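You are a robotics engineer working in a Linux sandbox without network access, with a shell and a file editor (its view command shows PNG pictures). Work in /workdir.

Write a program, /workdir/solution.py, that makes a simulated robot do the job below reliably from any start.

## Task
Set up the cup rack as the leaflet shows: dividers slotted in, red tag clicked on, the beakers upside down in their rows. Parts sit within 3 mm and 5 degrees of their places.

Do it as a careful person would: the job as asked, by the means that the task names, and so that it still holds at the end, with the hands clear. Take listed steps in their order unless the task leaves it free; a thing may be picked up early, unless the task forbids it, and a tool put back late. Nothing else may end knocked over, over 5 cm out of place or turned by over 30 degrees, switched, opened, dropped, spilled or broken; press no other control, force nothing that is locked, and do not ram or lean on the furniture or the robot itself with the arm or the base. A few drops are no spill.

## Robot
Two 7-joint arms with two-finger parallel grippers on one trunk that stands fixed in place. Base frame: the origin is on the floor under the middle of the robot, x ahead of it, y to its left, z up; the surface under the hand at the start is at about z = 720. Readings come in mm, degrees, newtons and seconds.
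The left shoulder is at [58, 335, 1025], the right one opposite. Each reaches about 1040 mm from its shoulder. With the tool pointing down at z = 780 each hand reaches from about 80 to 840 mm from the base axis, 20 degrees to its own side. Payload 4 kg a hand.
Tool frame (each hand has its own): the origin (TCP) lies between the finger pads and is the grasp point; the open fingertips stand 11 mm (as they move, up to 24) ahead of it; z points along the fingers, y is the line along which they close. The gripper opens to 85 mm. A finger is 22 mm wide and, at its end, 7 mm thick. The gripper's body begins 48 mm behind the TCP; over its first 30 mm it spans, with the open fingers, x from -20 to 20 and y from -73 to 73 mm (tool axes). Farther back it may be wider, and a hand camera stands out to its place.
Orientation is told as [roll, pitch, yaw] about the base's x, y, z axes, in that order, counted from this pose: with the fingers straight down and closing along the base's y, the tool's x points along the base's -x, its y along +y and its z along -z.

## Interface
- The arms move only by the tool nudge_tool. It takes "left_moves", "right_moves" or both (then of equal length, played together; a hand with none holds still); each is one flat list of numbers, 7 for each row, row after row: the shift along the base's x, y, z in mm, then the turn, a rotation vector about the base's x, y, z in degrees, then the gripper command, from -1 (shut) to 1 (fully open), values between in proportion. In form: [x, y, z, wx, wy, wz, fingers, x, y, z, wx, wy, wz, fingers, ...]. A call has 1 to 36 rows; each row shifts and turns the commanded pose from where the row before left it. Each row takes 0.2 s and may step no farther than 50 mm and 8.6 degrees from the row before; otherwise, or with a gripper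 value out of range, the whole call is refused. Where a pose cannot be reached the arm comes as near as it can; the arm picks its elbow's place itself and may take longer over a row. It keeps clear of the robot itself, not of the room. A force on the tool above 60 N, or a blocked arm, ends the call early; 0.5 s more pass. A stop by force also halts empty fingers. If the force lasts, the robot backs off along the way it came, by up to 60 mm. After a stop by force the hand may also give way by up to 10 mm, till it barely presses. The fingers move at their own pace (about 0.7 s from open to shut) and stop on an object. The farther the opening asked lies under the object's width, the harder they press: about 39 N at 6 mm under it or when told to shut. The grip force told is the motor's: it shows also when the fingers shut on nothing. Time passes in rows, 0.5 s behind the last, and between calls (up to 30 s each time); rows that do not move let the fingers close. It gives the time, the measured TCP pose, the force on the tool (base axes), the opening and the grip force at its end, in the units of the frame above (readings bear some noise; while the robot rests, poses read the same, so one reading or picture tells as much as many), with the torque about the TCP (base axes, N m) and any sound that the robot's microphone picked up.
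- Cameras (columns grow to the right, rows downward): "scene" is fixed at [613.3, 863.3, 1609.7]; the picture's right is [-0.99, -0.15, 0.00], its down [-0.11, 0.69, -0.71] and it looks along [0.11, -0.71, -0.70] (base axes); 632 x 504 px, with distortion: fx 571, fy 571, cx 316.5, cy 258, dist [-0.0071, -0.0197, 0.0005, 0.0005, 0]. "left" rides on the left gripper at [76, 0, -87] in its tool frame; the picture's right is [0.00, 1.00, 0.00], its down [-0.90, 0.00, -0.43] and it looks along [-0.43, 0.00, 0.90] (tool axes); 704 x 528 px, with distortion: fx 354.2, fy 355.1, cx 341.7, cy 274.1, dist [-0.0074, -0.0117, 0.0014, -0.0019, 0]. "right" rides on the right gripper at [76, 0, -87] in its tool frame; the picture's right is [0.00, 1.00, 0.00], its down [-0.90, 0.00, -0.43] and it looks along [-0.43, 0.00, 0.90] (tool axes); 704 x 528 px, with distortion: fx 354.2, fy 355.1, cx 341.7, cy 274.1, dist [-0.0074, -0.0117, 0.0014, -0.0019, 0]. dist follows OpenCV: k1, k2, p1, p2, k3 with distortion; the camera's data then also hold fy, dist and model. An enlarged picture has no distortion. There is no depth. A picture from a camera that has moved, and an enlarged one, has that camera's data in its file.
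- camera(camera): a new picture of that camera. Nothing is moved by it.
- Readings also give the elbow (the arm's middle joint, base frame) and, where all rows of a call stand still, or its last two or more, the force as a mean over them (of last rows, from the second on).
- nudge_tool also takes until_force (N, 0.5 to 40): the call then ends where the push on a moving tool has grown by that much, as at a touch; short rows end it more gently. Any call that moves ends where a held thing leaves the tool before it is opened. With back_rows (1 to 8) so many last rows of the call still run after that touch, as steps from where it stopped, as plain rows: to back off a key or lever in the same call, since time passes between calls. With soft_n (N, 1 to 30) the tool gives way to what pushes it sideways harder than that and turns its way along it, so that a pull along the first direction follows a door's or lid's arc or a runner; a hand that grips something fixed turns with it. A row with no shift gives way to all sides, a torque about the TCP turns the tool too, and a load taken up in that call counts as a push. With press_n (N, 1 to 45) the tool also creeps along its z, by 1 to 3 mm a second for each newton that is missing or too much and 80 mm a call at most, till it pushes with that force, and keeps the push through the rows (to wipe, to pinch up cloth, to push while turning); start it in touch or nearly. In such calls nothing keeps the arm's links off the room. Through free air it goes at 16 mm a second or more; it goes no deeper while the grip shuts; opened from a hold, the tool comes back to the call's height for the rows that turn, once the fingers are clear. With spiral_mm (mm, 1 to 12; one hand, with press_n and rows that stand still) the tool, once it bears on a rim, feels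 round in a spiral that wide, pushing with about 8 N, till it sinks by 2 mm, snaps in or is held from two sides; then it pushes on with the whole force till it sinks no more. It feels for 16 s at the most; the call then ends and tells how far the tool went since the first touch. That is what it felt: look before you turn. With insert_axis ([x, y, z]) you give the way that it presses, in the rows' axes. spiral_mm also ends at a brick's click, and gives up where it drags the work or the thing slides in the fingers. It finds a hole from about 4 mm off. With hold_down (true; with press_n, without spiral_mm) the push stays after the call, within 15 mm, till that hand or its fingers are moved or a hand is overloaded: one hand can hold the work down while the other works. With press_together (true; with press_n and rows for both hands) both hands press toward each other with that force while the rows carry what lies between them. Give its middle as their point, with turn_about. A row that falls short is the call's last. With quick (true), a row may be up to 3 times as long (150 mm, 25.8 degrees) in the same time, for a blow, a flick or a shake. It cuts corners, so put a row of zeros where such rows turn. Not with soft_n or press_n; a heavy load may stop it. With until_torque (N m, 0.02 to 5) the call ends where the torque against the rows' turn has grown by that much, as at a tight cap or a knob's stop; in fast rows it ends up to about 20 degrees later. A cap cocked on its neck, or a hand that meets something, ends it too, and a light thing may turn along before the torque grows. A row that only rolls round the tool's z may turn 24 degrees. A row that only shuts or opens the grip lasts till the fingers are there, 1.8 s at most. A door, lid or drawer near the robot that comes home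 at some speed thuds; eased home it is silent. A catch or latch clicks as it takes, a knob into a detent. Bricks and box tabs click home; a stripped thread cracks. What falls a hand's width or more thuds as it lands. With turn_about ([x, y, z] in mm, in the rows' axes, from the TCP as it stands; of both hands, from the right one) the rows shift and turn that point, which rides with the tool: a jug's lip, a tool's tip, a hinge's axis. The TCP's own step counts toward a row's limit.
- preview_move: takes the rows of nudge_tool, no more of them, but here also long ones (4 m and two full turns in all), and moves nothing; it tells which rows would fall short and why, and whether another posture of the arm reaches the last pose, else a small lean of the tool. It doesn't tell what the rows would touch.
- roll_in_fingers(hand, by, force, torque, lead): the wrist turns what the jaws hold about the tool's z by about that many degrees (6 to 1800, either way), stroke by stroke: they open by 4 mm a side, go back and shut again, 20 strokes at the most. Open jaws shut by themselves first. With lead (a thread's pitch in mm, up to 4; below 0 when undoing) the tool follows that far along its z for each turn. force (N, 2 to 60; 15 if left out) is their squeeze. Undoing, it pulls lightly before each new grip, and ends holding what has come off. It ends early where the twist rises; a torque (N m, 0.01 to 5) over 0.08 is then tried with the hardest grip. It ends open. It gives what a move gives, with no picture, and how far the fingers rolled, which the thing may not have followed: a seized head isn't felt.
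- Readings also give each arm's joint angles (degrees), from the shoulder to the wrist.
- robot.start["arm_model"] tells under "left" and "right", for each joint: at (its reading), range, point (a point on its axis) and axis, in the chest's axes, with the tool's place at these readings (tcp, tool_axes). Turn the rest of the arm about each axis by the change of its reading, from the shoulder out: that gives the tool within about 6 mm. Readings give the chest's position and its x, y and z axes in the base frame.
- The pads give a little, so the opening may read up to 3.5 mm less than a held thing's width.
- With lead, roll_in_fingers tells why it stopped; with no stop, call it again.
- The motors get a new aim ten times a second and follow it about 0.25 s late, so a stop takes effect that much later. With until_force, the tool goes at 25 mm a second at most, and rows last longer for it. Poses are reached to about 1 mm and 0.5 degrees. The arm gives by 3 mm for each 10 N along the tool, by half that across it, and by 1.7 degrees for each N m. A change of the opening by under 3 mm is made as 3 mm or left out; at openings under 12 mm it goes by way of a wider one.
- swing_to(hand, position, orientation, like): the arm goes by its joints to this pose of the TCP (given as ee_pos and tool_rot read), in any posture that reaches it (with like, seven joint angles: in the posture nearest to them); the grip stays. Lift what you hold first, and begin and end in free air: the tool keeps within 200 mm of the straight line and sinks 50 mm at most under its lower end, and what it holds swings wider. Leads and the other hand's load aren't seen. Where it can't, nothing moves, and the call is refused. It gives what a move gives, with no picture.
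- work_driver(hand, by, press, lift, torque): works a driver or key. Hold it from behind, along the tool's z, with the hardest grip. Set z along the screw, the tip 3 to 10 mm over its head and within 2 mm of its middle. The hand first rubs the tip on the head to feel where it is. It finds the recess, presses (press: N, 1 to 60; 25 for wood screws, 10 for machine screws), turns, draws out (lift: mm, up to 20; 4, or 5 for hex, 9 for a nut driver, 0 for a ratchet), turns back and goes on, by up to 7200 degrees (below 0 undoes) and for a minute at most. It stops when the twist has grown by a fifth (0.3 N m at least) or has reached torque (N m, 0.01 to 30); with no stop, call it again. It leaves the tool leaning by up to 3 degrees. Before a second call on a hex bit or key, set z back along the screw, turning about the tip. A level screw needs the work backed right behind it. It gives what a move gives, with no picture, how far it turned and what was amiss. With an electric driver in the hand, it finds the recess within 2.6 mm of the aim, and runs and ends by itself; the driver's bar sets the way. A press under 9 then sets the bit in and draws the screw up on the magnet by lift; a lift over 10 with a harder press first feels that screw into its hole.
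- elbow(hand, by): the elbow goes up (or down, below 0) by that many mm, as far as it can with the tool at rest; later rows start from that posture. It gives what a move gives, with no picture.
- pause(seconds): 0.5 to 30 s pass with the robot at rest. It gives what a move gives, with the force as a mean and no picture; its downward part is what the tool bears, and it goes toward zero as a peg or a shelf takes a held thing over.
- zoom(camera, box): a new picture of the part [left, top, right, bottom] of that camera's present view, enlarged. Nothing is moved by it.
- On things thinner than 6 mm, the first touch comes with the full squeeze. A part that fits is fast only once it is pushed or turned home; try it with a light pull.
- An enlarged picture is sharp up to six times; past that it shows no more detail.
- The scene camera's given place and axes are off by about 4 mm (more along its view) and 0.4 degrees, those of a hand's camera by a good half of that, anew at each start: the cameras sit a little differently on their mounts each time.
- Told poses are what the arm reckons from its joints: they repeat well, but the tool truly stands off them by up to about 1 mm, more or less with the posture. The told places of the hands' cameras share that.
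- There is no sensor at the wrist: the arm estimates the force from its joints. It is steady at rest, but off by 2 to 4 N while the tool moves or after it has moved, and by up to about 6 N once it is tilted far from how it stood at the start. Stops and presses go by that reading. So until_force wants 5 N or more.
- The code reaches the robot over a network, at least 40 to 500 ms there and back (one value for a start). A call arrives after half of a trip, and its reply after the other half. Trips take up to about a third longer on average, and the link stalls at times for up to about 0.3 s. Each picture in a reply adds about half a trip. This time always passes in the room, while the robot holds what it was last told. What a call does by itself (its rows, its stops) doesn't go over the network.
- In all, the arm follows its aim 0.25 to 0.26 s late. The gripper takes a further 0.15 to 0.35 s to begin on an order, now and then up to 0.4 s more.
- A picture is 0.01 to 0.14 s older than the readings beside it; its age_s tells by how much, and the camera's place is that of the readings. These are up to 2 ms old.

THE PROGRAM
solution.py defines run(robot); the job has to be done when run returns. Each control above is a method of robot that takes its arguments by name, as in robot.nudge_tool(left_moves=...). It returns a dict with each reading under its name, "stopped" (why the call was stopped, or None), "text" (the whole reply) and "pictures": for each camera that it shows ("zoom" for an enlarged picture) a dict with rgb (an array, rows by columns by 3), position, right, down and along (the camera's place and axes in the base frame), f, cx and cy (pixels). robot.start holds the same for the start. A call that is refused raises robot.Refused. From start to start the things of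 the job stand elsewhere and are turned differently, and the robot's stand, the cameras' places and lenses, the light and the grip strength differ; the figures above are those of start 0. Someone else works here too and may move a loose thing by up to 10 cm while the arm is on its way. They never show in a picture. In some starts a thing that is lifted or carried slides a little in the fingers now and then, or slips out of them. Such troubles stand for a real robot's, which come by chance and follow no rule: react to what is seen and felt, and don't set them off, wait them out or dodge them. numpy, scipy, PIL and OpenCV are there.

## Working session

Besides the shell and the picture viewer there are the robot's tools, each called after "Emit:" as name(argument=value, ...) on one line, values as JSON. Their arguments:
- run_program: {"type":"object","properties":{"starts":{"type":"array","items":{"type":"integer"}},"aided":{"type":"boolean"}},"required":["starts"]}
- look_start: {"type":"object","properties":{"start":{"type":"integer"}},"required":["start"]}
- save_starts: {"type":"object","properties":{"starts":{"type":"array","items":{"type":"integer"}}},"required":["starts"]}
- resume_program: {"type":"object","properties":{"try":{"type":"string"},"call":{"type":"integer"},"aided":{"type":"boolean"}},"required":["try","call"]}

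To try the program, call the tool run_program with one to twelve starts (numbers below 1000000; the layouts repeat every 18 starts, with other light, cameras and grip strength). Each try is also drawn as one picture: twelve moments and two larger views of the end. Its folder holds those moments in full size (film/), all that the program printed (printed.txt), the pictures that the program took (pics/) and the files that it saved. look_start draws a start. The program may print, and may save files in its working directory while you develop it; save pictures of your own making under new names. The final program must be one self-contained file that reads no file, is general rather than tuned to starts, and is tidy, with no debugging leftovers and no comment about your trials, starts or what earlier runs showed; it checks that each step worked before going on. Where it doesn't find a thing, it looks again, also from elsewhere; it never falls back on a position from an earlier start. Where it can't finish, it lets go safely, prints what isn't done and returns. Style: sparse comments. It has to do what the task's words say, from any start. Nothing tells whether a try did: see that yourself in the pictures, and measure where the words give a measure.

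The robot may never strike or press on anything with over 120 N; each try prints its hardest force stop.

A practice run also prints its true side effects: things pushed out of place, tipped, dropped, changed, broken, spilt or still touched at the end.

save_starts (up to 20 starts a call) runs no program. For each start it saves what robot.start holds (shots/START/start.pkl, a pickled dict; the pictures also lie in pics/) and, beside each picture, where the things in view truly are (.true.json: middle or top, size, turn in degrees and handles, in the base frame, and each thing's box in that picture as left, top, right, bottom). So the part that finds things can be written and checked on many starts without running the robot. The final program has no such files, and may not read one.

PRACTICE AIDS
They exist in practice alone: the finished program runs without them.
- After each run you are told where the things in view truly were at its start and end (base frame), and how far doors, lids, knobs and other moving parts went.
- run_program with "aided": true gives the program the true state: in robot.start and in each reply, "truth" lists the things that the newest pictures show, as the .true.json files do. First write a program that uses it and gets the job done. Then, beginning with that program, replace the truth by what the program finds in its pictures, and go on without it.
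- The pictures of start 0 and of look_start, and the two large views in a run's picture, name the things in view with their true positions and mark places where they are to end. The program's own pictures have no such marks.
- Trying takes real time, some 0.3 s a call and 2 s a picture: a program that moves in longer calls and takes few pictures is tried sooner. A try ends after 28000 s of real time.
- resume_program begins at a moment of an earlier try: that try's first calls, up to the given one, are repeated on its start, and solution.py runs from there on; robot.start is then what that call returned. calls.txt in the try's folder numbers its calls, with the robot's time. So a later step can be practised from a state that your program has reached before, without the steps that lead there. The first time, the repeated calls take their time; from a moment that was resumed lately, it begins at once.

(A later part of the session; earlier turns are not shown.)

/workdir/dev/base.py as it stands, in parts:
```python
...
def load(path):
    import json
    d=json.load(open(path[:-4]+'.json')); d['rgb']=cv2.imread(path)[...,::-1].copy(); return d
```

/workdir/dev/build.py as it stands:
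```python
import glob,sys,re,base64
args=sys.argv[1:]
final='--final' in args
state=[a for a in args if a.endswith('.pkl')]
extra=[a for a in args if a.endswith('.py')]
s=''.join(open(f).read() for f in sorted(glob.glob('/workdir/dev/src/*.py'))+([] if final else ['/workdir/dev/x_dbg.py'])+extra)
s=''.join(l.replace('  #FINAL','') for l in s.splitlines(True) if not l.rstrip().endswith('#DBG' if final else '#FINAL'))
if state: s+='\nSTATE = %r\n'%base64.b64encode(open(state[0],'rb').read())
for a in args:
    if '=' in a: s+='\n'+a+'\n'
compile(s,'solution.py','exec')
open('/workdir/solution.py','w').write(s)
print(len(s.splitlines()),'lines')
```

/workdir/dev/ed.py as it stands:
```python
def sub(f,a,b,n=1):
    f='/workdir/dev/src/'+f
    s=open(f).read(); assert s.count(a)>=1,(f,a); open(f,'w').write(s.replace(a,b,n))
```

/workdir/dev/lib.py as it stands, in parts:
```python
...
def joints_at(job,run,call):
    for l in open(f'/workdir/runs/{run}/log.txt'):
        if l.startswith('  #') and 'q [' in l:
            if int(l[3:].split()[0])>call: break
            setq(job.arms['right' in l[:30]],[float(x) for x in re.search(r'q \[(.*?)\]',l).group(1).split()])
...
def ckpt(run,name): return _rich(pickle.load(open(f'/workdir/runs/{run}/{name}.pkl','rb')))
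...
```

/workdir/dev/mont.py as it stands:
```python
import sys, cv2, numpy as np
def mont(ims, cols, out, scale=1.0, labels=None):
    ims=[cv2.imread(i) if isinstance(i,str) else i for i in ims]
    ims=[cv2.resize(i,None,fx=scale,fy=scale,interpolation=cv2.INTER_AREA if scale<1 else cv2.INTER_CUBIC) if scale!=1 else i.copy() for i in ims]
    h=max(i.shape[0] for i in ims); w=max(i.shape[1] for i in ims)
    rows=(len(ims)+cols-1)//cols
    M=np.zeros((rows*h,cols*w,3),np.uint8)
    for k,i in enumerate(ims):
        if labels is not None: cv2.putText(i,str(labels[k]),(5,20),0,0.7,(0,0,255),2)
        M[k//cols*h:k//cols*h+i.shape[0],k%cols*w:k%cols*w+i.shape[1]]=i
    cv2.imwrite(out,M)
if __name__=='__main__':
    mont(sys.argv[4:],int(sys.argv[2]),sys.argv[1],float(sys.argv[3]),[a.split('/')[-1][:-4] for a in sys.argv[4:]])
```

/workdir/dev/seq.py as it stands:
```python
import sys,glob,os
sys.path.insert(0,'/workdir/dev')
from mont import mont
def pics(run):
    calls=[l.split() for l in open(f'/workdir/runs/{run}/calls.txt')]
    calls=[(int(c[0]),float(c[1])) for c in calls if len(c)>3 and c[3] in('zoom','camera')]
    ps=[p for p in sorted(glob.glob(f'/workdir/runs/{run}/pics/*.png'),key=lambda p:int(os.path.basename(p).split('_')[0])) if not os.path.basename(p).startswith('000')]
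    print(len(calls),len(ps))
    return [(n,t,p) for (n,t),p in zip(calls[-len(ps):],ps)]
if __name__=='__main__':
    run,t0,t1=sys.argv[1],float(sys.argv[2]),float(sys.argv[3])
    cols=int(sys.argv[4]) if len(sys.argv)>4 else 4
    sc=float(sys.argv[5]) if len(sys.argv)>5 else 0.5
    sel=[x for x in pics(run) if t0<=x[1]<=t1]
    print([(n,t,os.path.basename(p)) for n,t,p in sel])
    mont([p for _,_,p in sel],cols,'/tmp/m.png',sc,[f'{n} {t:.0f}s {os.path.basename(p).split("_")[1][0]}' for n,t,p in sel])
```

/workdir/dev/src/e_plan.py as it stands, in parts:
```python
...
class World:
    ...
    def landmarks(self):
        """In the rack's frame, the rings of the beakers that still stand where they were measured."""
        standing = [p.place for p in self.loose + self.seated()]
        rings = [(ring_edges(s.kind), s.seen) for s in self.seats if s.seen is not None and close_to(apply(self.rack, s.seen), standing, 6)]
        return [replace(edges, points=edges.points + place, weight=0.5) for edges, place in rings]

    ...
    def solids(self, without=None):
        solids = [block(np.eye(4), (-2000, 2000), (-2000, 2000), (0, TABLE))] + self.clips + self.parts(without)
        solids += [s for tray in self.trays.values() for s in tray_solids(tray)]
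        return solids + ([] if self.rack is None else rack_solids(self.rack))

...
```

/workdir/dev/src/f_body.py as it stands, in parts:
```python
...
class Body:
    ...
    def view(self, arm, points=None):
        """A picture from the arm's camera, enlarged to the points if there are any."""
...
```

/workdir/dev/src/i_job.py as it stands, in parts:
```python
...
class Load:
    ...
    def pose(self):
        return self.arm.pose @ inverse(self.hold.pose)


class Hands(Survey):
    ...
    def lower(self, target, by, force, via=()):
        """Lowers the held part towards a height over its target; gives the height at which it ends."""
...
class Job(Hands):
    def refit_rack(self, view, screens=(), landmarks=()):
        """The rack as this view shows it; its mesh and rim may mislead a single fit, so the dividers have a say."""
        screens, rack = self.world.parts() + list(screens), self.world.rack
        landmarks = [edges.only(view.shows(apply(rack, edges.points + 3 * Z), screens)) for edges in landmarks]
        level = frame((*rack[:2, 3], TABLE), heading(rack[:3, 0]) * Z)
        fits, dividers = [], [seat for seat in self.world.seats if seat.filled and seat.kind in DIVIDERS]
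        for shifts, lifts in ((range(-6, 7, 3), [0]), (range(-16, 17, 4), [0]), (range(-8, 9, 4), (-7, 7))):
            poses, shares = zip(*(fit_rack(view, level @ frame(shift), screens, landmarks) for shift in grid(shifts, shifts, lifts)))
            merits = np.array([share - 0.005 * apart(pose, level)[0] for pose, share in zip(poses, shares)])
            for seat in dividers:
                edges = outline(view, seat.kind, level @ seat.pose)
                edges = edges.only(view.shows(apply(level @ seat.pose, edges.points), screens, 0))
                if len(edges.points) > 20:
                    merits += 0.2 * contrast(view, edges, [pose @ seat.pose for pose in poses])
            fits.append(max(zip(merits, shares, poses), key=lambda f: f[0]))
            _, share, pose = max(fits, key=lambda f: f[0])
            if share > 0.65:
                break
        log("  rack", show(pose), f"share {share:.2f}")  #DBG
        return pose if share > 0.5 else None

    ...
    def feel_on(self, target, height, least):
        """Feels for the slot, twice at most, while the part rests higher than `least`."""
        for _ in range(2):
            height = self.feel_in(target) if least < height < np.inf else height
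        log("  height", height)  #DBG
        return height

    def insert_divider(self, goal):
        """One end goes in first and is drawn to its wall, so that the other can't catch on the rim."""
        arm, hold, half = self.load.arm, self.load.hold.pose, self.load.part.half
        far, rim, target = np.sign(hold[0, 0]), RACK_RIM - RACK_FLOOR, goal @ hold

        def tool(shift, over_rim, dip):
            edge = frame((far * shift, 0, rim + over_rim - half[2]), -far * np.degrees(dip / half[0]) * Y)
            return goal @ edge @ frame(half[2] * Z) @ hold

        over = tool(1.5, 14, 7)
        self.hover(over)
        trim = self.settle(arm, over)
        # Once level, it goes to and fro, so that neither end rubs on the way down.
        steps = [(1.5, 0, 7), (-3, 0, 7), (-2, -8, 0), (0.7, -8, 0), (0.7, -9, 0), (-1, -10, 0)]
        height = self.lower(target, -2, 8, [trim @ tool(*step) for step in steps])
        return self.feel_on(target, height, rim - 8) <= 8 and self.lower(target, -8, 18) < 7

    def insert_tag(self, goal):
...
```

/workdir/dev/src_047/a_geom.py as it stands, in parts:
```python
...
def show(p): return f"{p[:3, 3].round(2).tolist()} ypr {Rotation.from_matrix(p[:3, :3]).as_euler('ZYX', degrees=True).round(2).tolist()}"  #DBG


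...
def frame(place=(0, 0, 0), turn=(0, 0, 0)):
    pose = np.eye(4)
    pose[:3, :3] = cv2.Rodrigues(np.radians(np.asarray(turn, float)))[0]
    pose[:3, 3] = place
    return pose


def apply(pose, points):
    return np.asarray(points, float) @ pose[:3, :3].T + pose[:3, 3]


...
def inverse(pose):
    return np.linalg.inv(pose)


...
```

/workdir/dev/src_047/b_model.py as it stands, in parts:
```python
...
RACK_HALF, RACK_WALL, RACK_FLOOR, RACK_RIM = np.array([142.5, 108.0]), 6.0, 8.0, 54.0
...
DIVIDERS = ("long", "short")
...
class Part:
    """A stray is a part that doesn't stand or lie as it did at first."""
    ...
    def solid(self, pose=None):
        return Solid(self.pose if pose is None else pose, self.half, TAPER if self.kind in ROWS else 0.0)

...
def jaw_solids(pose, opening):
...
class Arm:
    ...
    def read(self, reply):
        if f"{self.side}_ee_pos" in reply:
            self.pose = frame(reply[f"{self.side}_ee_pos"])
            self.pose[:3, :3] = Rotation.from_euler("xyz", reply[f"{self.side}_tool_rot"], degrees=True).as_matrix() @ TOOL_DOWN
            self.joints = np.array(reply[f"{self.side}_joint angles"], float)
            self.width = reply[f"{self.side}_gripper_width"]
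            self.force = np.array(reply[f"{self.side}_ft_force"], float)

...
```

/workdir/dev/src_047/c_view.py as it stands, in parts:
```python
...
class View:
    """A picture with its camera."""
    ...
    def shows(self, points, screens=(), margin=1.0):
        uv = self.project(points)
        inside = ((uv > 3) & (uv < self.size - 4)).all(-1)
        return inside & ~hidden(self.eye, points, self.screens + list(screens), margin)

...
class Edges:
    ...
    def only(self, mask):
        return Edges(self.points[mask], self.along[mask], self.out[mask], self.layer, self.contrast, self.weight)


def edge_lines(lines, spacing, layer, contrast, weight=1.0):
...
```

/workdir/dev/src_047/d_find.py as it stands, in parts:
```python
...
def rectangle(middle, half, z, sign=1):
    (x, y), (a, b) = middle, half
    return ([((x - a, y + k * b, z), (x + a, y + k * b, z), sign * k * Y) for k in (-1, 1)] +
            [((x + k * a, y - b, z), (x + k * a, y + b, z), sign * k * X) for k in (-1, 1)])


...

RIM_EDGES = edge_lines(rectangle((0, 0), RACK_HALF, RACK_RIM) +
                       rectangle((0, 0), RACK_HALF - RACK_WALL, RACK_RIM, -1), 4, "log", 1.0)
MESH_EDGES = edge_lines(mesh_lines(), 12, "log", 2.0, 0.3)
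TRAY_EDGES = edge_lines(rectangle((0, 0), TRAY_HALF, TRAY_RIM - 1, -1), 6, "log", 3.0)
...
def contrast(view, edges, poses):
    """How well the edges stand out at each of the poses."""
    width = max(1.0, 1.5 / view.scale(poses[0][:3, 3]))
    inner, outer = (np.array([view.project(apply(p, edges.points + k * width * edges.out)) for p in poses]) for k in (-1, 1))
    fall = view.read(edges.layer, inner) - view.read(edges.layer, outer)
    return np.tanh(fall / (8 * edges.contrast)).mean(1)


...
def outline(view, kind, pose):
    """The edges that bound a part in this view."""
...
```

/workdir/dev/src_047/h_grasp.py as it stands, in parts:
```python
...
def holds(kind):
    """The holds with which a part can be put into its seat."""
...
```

```bash
cd /workdir && cp -r dev/src dev/src_050 && python3 - <<'EOF'
exec(open('dev/ed.py').read())
sub('d_find.py','''RIM_EDGES = edge_lines(rectangle((0, 0), RACK_HALF, RACK_RIM) +
                       rectangle((0, 0), RACK_HALF - RACK_WALL, RACK_RIM, -1), 4, "log", 1.0)
''','''RIM_LINES = rectangle((0, 0), RACK_HALF, RACK_RIM) + rectangle((0, 0), RACK_HALF - RACK_WALL, RACK_RIM, -1)
RIM_EDGES = edge_lines(RIM_LINES, 4, "log", 1.0)
RIM_SIDES = [edge_lines(RIM_LINES[k::4], 4, "log", 1.0) for k in range(4)]
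''')
sub('i_job.py','''        """The rack as this view shows it; its mesh and rim may mislead a single fit, so the dividers have a say."""
''','''        """The rack as this view shows it; its mesh may mislead a single fit, so each wall and divider has a say."""
''')
sub('i_job.py','''        fits, dividers = [], [seat for seat in self.world.seats if seat.filled and seat.kind in DIVIDERS]
''','''        dividers = [seat for seat in self.world.seats if seat.filled and seat.kind in DIVIDERS]
        fits, witnesses = [], [(0.2, outline(view, seat.kind, level @ seat.pose), seat.pose) for seat in dividers]
        witnesses += [(0.1, edges, np.eye(4)) for edges in RIM_SIDES]
''')
sub('i_job.py','''            for seat in dividers:
                edges = outline(view, seat.kind, level @ seat.pose)
                edges = edges.only(view.shows(apply(level @ seat.pose, edges.points), screens, 0))
                if len(edges.points) > 20:
                    merits += 0.2 * contrast(view, edges, [pose @ seat.pose for pose in poses])
''','''            for weight, edges, inside in witnesses:
                edges = edges.only(view.shows(apply(level @ inside, edges.points), screens, 0))
                if len(edges.points) > 20:
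                    merits += weight * contrast(view, edges, [pose @ inside for pose in poses])
''')
sub('i_job.py','''        return self.feel_on(target, height, rim - 8) <= 8 and self.lower(target, -8, 18) < 7
''','''        return self.feel_on(target, height, rim - 8) <= rim - 8 and self.lower(target, -8, 18) < 7
''')
EOF
cat dev/src/f_body.py; cat dev/t_alias.py | head -50
```

```text
# ---------------------------------------------------------------- moving and looking

FREE, LADEN, SLOW = (45, 8), (25, 6), (5, 2)
JOINT_STEP = 8.0


class Trouble(Exception):
    """A step did not work; the weight tells how much of the patience for a seat that uses up."""
    weight = 1


class Absence(Trouble):
    """A part was not found."""
    weight = 5


class Collision(Trouble):
    """An arm met something hard."""
    weight = 5


class Refusal(Trouble):
    """The robot turned a call down."""


def heard(reply):
    return " ".join(line for line in reply["text"].splitlines() if line.startswith("heard"))


class Body:
    """The robot's arms and cameras."""

    def __init__(self, robot):
        self.robot = robot
        self.arms = [Arm(side, robot.start) for side in SIDES]
        self.world = World(self.arms)
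        self.breakage = False

    def other(self, arm):
        return self.arms[arm is self.arms[0]]

    def call(self, name, **arguments):
        try:
            reply = getattr(self.robot, name)(**arguments)
        except self.robot.Refused as refusal:
            raise Refusal(f"{name} was refused: {refusal}") from None
        for arm in self.arms:
            arm.read(reply)
        self.breakage |= "crash" in heard(reply)
        self.clock = reply.get("clock", 0); self.calls = getattr(self, 'calls', 0) + 1  #DBG
        return reply

    def move(self, arm, poses, pace=FREE, opening=None, **options):
        """Straight runs through the poses; gives the last reply."""
        arm.opening = arm.opening if opening is None else opening
        grip, rows = float(np.clip(2 * arm.opening / FULL_OPENING - 1, -1, 1)), []
        track = arm.joints[None, None]
        for before, pose in zip([arm.aim, *poses], poses):
            shift, turn = step_between(before, pose)
            count = max(np.linalg.norm(shift) / pace[0], np.linalg.norm(turn) / pace[1])
            # A joint that can't keep up would make the elbow swing out.
            track, _ = arm.trace(track[:, -1], np.array([[before, pose]]))
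            steps = abs(np.diff(track[0], axis=0))
            count = int(np.ceil(np.clip(steps.max() * len(steps) / JOINT_STEP, count, 4 * count) - 1e-3))
            rows += [[*map(float, np.r_[shift, turn] / count), grip]] * count if count else []
        rows = rows or [[0.0] * 6 + [grip]]
        for i in range(0, len(rows), 36):
            reply = self.call("nudge_tool", **{f"{arm.side}_moves": sum(rows[i:i + 36], [])}, **options)
            if reply["stopped"]:
                break
        shift, turn = apart(poses[-1], arm.pose)  #DBG
        log(f"  #{self.calls} {self.clock:.1f} move {arm.side} {len(rows)} rows to", poses[-1][:3, 3], "off", arm.pose[:3, 3] - poses[-1][:3, 3], f"{turn:.2f}", "w", arm.width, "F", arm.force, "q", arm.joints.round(), options or "", reply["stopped"] or "", sounds(reply))  #DBG
        cut_short = reply["stopped"] or "out of reach" in reply["text"] or "press_n" in options
        arm.aim = arm.pose if cut_short else poses[-1]
        return reply

    def reach(self, arm, poses, pace=FREE, opening=None, **options):
        """A move that has to arrive."""
        reply = self.move(arm, poses, pace, opening, **options)
        shift, turn = apart(arm.aim, arm.pose)
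        if (shift > 3.5 or turn > 1.5) and np.linalg.norm(arm.force) < 8:
            # A press leaves the commanded pose beyond the measured one.
            arm.aim = arm.pose
            reply = self.move(arm, poses[-1:], SLOW, **options)
        if any(word in str(reply["stopped"]) for word in ("limit", "blocked")):
            raise Collision(f"the {arm.side} arm met something ({reply['stopped']})")
        shift, turn = apart(poses[-1], arm.pose)
        if reply["stopped"] or shift > 6 or turn > 3:
            raise Trouble(f"the {arm.side} hand did not arrive ({reply['stopped'] or 'out of reach'})")

    def settle(self, arm, pose):
        """Takes out what the hand is off to the side of the pose; gives the shift that its aim needs for that."""
        miss = (pose[:3, 3] - arm.pose[:3, 3]) * [1, 1, 0]
        if 0.6 < np.linalg.norm(miss) < 3.5:
            self.move(arm, [frame(0.75 * miss) @ arm.aim], SLOW)
        return frame((arm.aim - pose)[:3, 3] * [1, 1, 0])

    def approach(self, ways, opening=None):
        """Brings an arm to the start of the best way, after the other has made room; None if no way is open."""
        way = plan(self.world, ways, self.arms)
        if way and bead_gaps(self.other(way.arm).now, way.beads).min() < 25:
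            other = self.other(way.arm)
            if not self.rest(other, way.beads):
                for arm in (other, way.arm, other):
                    self.rest(arm)
                way = plan(self.world, ways, self.arms, firm=True)
        try:
            return way and self.enter(way, opening)
        except Refusal:
            way = plan(self.world, ways, self.arms, firm=True, swings=False)
            return way and self.enter(way, opening)

    def enter(self, way, opening=None):
        arm = way.arm
        pace = LADEN if arm.hanging else FREE
        if way.posture is None:
            self.reach(arm, [*way.lead, way.poses[0]], pace, opening)
            return way
        up, over = way.lead
        self.reach(arm, [up], pace, opening)
        turn = Rotation.from_matrix(over[:3, :3] @ TOOL_DOWN).as_euler("xyz", degrees=True)
        reply = self.call("swing_to", hand=arm.side, position=over[:3, 3].tolist(), orientation=turn.tolist(), like=way.posture.tolist())
        log("  swung", arm.side, way.posture.round(), arm.joints.round(), [l for l in reply["text"].splitlines() if not l.startswith(("left_", "right_", "chest"))])  #DBG
        arm.aim = arm.pose
        if apart(over, arm.pose)[0] > 10:
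            raise Trouble(f"the {arm.side} arm did not swing through")
        self.reach(arm, [way.poses[0]], pace)
        return way

    def rest(self, arm, spare=None):
        """Draws the hand back, clear of the space `spare`; None if it can't."""
        way = plan(self.world, rests(arm, self.other(arm)), self.arms, firm=True, spare=spare)
        return way and self.enter(way)

    def view(self, arm, points=None):
        """A picture from the arm's camera, enlarged to the points if there are any."""
        if points is None:
            picture = self.call("camera", camera=arm.side)["pictures"][arm.side]
            arm.calibrate(picture)
        else:
            pixels = arm.lens.project(local(arm.pose, points) - arm.camera_error)
            size = np.clip((np.ptp(pixels, axis=0) / arm.lens.size).max(), 1 / 6, 1) * arm.lens.size
            corner = np.clip((pixels.min(0) + pixels.max(0) - size) / 2, 0, arm.lens.size - size)
            picture = self.call("zoom", camera=arm.side, box=[int(v) for v in np.r_[corner, corner + size]])["pictures"]["zoom"]
        screens = jaw_solids(arm.pose, arm.width) + self.other(arm).solids()
        return keep(self, View(picture, arm.pose[:3, :3] @ arm.camera_error, screens))  #DBG
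        return View(picture, arm.pose[:3, :3] @ arm.camera_error, screens)

    def look_down(self, place, distance=370.0):
        """A view of the place from above, by the hand that gets there best; None if neither does."""
        ways = [Way(arm, [eye_pose(place, heading(place - arm.shoulder) + turn, slant, distance, 11)],
                    slant / 4 + abs(turn) / 60 + np.linalg.norm(place - arm.shoulder) / 40)
                for arm in self.arms for turn in (-30, 0, 30) for slant in (0, 10, 20, 30) if not arm.hanging]
        way = self.approach(ways, FULL_OPENING)
        surroundings = place + grid(range(-120, 121, 60), range(-120, 121, 60), [0])
        if way and hidden(apply(way.arm.pose, CAMERA), surroundings, self.other(way.arm).solids()).any():
            self.rest(self.other(way.arm))
        return way and self.view(way.arm)
exec(open('/workdir/dev/lib.py').read())
run='040_start300'
job=ckpt(run,'state_481'); job.world.rack=frame((727.46,-15.94,717.73),(0,0,-89.89))
from seq import pics
P={n:p for n,t,p in pics(run)}
pic=load(P[524]); v0=View(pic); arm=job.arms[0]
lens=frame(arm.lens.eye); lens[:3,:3]=arm.lens.axes; cam=frame(v0.eye); cam[:3,:3]=v0.axes; tool=cam@inverse(lens)
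view=View(pic,tool[:3,:3]@arm.camera_error,jaw_solids(tool,45))
rack=job.world.rack; screens=job.world.parts()
level = frame((*rack[:2, 3], TABLE), heading(rack[:3, 0]) * Z)
G=grid(range(-6,7,3),range(-6,7,3),[0])
poses, shares = zip(*(fit_rack(view, level @ frame(shift), screens) for shift in G))
cs=[]
for seat in job.world.seats[:5]:
    edges = outline(view, seat.kind, level @ seat.pose)
    edges = edges.only(view.shows(apply(level @ seat.pose, edges.points), screens, 0))
    print(seat.name,len(edges.points))
    cs.append(contrast(view, edges, [pose @ seat.pose for pose in poses]) if len(edges.points)>20 else np.zeros(len(poses)))
for g,p,s,c in zip(G,poses,shares,np.array(cs).T): print(g,p[:3,3].round(1),round(s,2),c.round(2))
print([a.camera_error for a in job.arms])
best=poses[12]
pts=[apply(best,e.points)[view.shows(apply(best,e.points+0.6*Z),rack_solids(best)[:-1]+screens,0)] for e in (RIM_EDGES,MESH_EDGES)]
cv2.imwrite('/tmp/a.png',draw(view,[(pts[0],(0,0,255)),(pts[1],(0,255,255))],s=1.5))
```

```bash
cd /workdir && python3 dev/build.py && cat > /tmp/t2.py <<'EOF'
exec(open('/workdir/dev/lib.py').read())
from seq import pics
run='050_start402'
job=ckpt(run,'state_008'); job.world.rack=frame((712.97,-6.61,718.49),(0,0,-86.94))
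P={n:p for n,t,p in pics(run)}
joints_at(job,run,18)
pic=load(P[19]); arm=job.arms[1]; left=job.arms[0]; left.width=3
view=View(pic,arm.pose[:3,:3]@arm.camera_error,jaw_solids(arm.pose,85)+left.solids())
held=Part('long',left.pose@inverse(holds('long')[9].pose))
import time; t=time.time()
print(show(job.refit_rack(view,[held.solid()],job.world.landmarks())), time.time()-t)
EOF
python3 /tmp/t2.py; python3 /tmp/t.py | tail -26
```

```text
2547 lines
41 41
  rack [717.41, -4.49, 721.38] ypr [-86.74, 0.43, 0.31] share 0.89
[717.41, -4.49, 721.38] ypr [-86.74, 0.43, 0.31] 2.0456337928771973
54
[-6 -6  0] [706.2  -4.7 721.3] 0.812 [0.08, 0.0, 0.91, 0.98]
[-6 -3  0] [706.2  -4.7 721.3] 0.823 [0.07, 0.0, 0.91, 0.98]
[-6  0  0] [717.7  -1.4 716.4] 0.224 [0.98, 0.0, 0.97, -0.32]
[-6  3  0] [717.2  -4.  721.2] 0.789 [0.97, 0.0, 0.97, 0.92]
[-6  6  0] [717.   -4.2 721.3] 0.871 [0.98, 0.0, 0.96, 0.93]
[-3 -6  0] [706.3  -5.  721.3] 0.849 [0.07, 0.0, 0.94, 0.98]
[-3 -3  0] [706.4  -5.  721.3] 0.853 [0.07, 0.0, 0.94, 0.98]
[-3  0  0] [711.5  -4.8 721.3] 0.309 [-0.38, 0.0, 0.98, 0.98]
[-3  3  0] [716.9  -4.3 721.3] 0.811 [0.98, 0.0, 0.95, 0.93]
[-3  6  0] [717.4  -4.5 721.4] 0.88 [0.96, 0.0, 0.94, 0.93]
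[ 0 -6  0] [706.3  -5.1 721.3] 0.847 [0.07, 0.0, 0.94, 0.98]
[ 0 -3  0] [706.4  -5.  721.3] 0.851 [0.06, 0.0, 0.94, 0.98]
[0 0 0] [711.   -4.6 721.3] 0.553 [-0.34, 0.0, 0.98, 0.98]
[0 3 0] [717.3  -4.5 721.4] 0.877 [0.97, 0.0, 0.95, 0.93]
[0 6 0] [717.4  -4.5 721.4] 0.886 [0.95, 0.0, 0.94, 0.93]
[ 3 -6  0] [706.3 -10.7 722.1] 0.109 [0.09, 0.0, -0.24, -0.47]
[ 3 -3  0] [706.2 -10.7 722.1] 0.123 [0.09, 0.0, -0.24, -0.47]
[3 0 0] [717.3  -9.6 720.5] 0.168 [0.98, 0.0, -0.21, -0.48]
[3 3 0] [717.5  -9.7 721. ] 0.147 [0.97, 0.0, -0.22, -0.5]
[3 6 0] [717.5 -10.2 722. ] 0.127 [0.96, 0.0, -0.21, -0.44]
[ 6 -6  0] [706.9 -16.4 720.7] 0.716 [0.03, 0.0, -0.17, 0.24]
[ 6 -3  0] [707.  -16.4 720.7] 0.714 [0.05, 0.0, -0.18, 0.24]
[6 0 0] [714.4 -14.1 721.4] 0.237 [0.79, 0.0, -0.17, 0.22]
[6 3 0] [718.2 -15.6 720.4] 0.713 [0.97, 0.0, -0.17, 0.2]
[6 6 0] [718.1 -15.4 721.1] 0.712 [0.96, 0.0, -0.18, 0.2]
```

Emit:
run_program(starts=[402,408,415,416], aided=true)

```text
start 402: the program ran to its end; ended at 766 s after 427 calls; force stops 0; side effects: none; picture: runs/051_start402/film.png
truly, at the start (base frame, mm): 
truly, at the end (base frame, mm): cup rack middle [706.0, -6.0, 747.0], turned -86.0 degrees; long divider middle [749.0, -3.0, 749.0], turned 93.0 degrees; long divider middle [680.0, -8.0, 749.0], turned 93.0 degrees; short divider middle [710.0, 63.0, 749.0], turned -176.0 degrees; short divider middle [714.0, -5.0, 749.0], turned -176.0 degrees; short divider middle [718.0, -75.0, 749.0], turned -176.0 degrees; espresso beaker middle [648.0, -43.0, 765.0], turned 32.0 degrees; espresso beaker middle [644.0, 25.0, 765.0], turned 33.0 degrees; espresso beaker middle [640.0, 95.0, 765.0], turned 32.0 degrees; espresso beaker middle [652.0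, -112.0, 765.0], turned 33.0 degrees; espresso beaker middle [718.0, -39.0, 765.0], turned 18.0 degrees; espresso beaker middle [721.0, -107.0, 765.0], turned 48.0 degrees; espresso beaker middle [709.0, 98.0, 765.0], turned 48.0 degrees; espresso beaker middle [713.0, 28.0, 765.0], turned 33.0 degrees; espresso beaker middle [777.0, 103.0, 765.0], turned 32.0 degrees; espresso beaker middle [787.0, -35.0, 765.0], turned 17.0 degrees
left short divider: the left hand did not arrive (stopped in row 8 (left hand): the held thing left the tool; the commanded pose is now the measured one)
the rack is set up

start 408: the program ran to its end; ended at 993 s after 448 calls; force stops 0; side effects: none; picture: runs/051_start408/film.png
truly, at the start (base frame, mm): 
truly, at the end (base frame, mm): cup rack middle [718.0, -16.0, 747.0], turned -90.0 degrees; long divider middle [761.0, -16.0, 749.0], turned 90.0 degrees; long divider middle [692.0, -16.0, 749.0], turned 90.0 degrees; short divider middle [727.0, 53.0, 749.0], turned -180.0 degrees; short divider middle [727.0, -16.0, 749.0], turned -180.0 degrees; short divider middle [726.0, -85.0, 749.0], turned -180.0 degrees; espresso beaker middle [658.0, -50.0, 765.0], turned 29.0 degrees; espresso beaker middle [658.0, 18.0, 765.0], turned 26.0 degrees; espresso beaker middle [657.0, 87.0, 765.0], turned 22.0 degrees; espresso beaker middle [657.0, -120.0, 765.0], turned 29.0 degrees; espresso beaker middle [727.0, 87.0, 765.0], turned 57.0 degrees; espresso beaker middle [727.0, -120.0, 765.0], turned 44.0 degrees; espresso beaker middle [726.0, -50.0, 765.0], turned 29.0 degrees; espresso beaker middle [726.0, 18.0, 765.0], turned 29.0 degrees; espresso beaker middle [796.0, -51.0, 765.0], turned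 31.0 degrees; espresso beaker middle [794.0, 18.0, 765.0], turned 42.0 degrees
the rack is set up

start 415: the program ran to its end; ended at 990 s after 467 calls; force stops 0; side effects: none; picture: runs/051_start415/film.png
truly, at the start (base frame, mm): 
truly, at the end (base frame, mm): cup rack middle [699.0, 41.0, 747.0], turned -93.0 degrees; long divider middle [742.0, 38.0, 749.0], turned 87.0 degrees; long divider middle [673.0, 43.0, 749.0], turned 87.0 degrees; short divider middle [711.0, 109.0, 749.0], turned 177.0 degrees; short divider middle [707.0, 41.0, 749.0], turned 177.0 degrees; short divider middle [704.0, -28.0, 749.0], turned 177.0 degrees; espresso beaker middle [637.0, 10.0, 765.0], turned 21.0 degrees; espresso beaker middle [645.0, 147.0, 765.0], turned -12.0 degrees; espresso beaker middle [641.0, 78.0, 765.0], turned 21.0 degrees; espresso beaker middle [633.0, -59.0, 765.0], turned 17.0 degrees; espresso beaker middle [713.0, 143.0, 765.0], turned 23.0 degrees; espresso beaker middle [702.0, -62.0, 765.0], turned 36.0 degrees; espresso beaker middle [711.0, 76.0, 765.0], turned 21.0 degrees; espresso beaker middle [706.0, 6.0, 765.0], turned 6.0 degrees; espresso beaker middle [775.0, 2.0, 765.0], turned 21.0 degrees; espresso beaker middle [783.0, 140.0, 765.0], turned 37.0 degrees
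white beaker 1: it was not found
the rack is set up

start 416: the program ran to its end; ended at 872 s after 459 calls; force stops 0; side effects: none; picture: runs/051_start416/film.png
truly, at the start (base frame, mm): cup rack middle [717.0, -16.0, 747.0], turned -90.0 degrees; long divider middle [715.0, 361.0, 747.0], turned -175.0 degrees; long divider middle [718.0, 323.0, 747.0], turned -175.0 degrees; short divider middle [757.0, 286.0, 747.0], turned -175.0 degrees; short divider middle [761.0, 247.0, 747.0], turned -175.0 degrees; short divider middle [764.0, 207.0, 747.0], turned -175.0 degrees; espresso beaker middle [617.0, -306.0, 763.0], turned 0.0 degrees; espresso beaker middle [617.0, -232.0, 763.0], turned 0.0 degrees; espresso beaker middle [763.0, -380.0, 763.0], turned 0.0 degrees; espresso beaker middle [617.0, -380.0, 763.0], turned 0.0 degrees; espresso beaker middle [836.0, -306.0, 763.0], turned 0.0 degrees; espresso beaker middle [836.0, -232.0, 763.0], turned 0.0 degrees; espresso beaker middle [763.0, -306.0, 763.0], turned 0.0 degrees; espresso beaker middle [763.0, -232.0, 763.0], turned 0.0 degrees; espresso beaker middle [690.0, -306.0, 763.0], turned 0.0 degrees; espresso beaker middle [690.0, -232.0, 763.0], turned 0.0 degrees
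truly, at the end (base frame, mm): cup rack middle [716.0, -15.0, 747.0], turned -90.0 degrees; long divider middle [759.0, -15.0, 749.0], turned 90.0 degrees; long divider middle [689.0, -15.0, 749.0], turned 90.0 degrees; short divider middle [724.0, 54.0, 749.0], turned -180.0 degrees; short divider middle [724.0, -15.0, 749.0], turned -180.0 degrees; short divider middle [723.0, -84.0, 749.0], turned -180.0 degrees; espresso beaker middle [655.0, -49.0, 765.0], turned 30.0 degrees; espresso beaker middle [656.0, 19.0, 765.0], turned 30.0 degrees; espresso beaker middle [655.0, 89.0, 765.0], turned 30.0 degrees; espresso beaker middle [655.0, -118.0, 765.0], turned 30.0 degrees; espresso beaker middle [724.0, 88.0, 765.0], turned 29.0 degrees; espresso beaker middle [724.0, -118.0, 765.0], turned 45.0 degrees; espresso beaker middle [724.0, -49.0, 765.0], turned 14.0 degrees; espresso beaker middle [723.0, 20.0, 765.0], turned 29.0 degrees; espresso beaker middle [792.0, -49.0, 765.0], turned 30.0 degrees; espresso beaker middle [794.0, -118.0, 765.0], turned 14.0 degrees
the rack is set up
```

```bash
cd /workdir && python3 dev/rep.py 051_ 2>&1 | cut -c1-220 | head -120
```

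```text
== 051_start402   #427 765.6 m
      held [0.44, -1.54, -3.51] ypr [-0.03, -0.36, 0.29] share 0.92 views 2
    slip after 4.9 s
      #102 193.7 move left 10 rows to [702.8  61.6 840.7] off [13.1 52.9 -1.1] 0.73 w 0.0 F [ 0.1 -1.3  0.6]   stopped in row 8 (left hand): the held thing left the tool; the commanded pose is now the mea
      held [0.63, -0.83, -4.49] ypr [0.0, -0.0, 0.0] share 0.98 views 1
    TRUE 1.4 68.0 2.2 68.0 0.7 1.1 2.1 2.1 1.3 0.7 1.2 1.2
    bl0.4/z0.6(0.75) fl0.5/z-0.0(0.71) rs0.6/z-0.3 ms0.1/z0.4 ls0.8/z0.5(0.77) rt0.6/z2.3 b0.8 b2.6 b1.0 b0.8 b1.8 b1.4 g0.3 g1.2 g0.8 g1.0 w0.8 w0.4 w0.4 w0.2 b0.6 b1.5 b1.2 b1.2 g0.9 g1.1 g1.3 g1.0 w1.2 w0.6 w0.9 w0.3
== 051_start408   #448 993.3 m
      held [-0.87, -0.18, 1.15] ypr [-0.32, -0.06, -3.28] share 0.91 views 2
      held [0.03, 1.64, -12.56] ypr [0.0, -0.0, 0.0] share 0.81 views 1
    TRUE 68.3 1.7 0.8 68.3 0.9 0.7 0.9 0.5 0.4 0.6 0.8 1.0
    bl0.4/z-0.1(0.73) fl0.9/z-0.1(0.71) rs0.2/z0.3 ms0.1/z-0.1 ls0.5/z0.3 SPIRAL rt0.2/z1.4 b1.4 b0.9 b1.7 b1.9 b0.8 b0.3 g0.8 g0.1 g0.8 g0.4 w1.7 w0.5 w0.6 w1.0 w0.4 b1.5(0.78) b1.0 b1.3 b1.0 g0.6 g0.5(0.76) g0.4 g0.9 w
== 051_start415   #467 989.7 m
    TROUBLE white beaker 1: it was not found
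    TRUE 0.9 67.4 0.7 68.6 1.0 1.9 0.6 0.9 1.1 1.1 0.4 0.4
    bl0.1/z0.7(0.74) fl0.6/z-0.4(0.69) rs0.7/z-0.2 ms0.5/z0.2(0.74) ls0.2/z0.9 rt0.6/z2.1 b0.6 b0.3 b0.4 b0.6 g1.7 g0.3 g1.4 g0.4 g1.3 w1.1 w0.2 w0.1 w0.3 b0.9(0.73) b0.6 b0.9 b1.1 g0.3(0.76) g1.4 g0.6 g1.0(0.76) w2.3(0.
== 051_start416   #459 871.7 m
    TRUE 68.8 68.5 0.9 1.3 0.5 0.9 0.5 0.5 0.6 1.3 0.5 0.5
    bl0.5/z0.5 fl0.2/z0.5(0.74) rs0.4/z1.0 ms0.4/z0.2 ls0.4/z0.6(0.78) rt0.7/z3.3 b2.0 b0.7 b1.7 b0.5 b1.9 b1.2 b1.4 g0.3 g1.3 g0.2 g0.8 w1.3 w0.5 w0.7 w0.3 b1.3 b0.5 b1.0 b1.7 g0.5 g1.8(0.79) g0.4 g0.5 w1.5 w0.1 w0.9 w0
```

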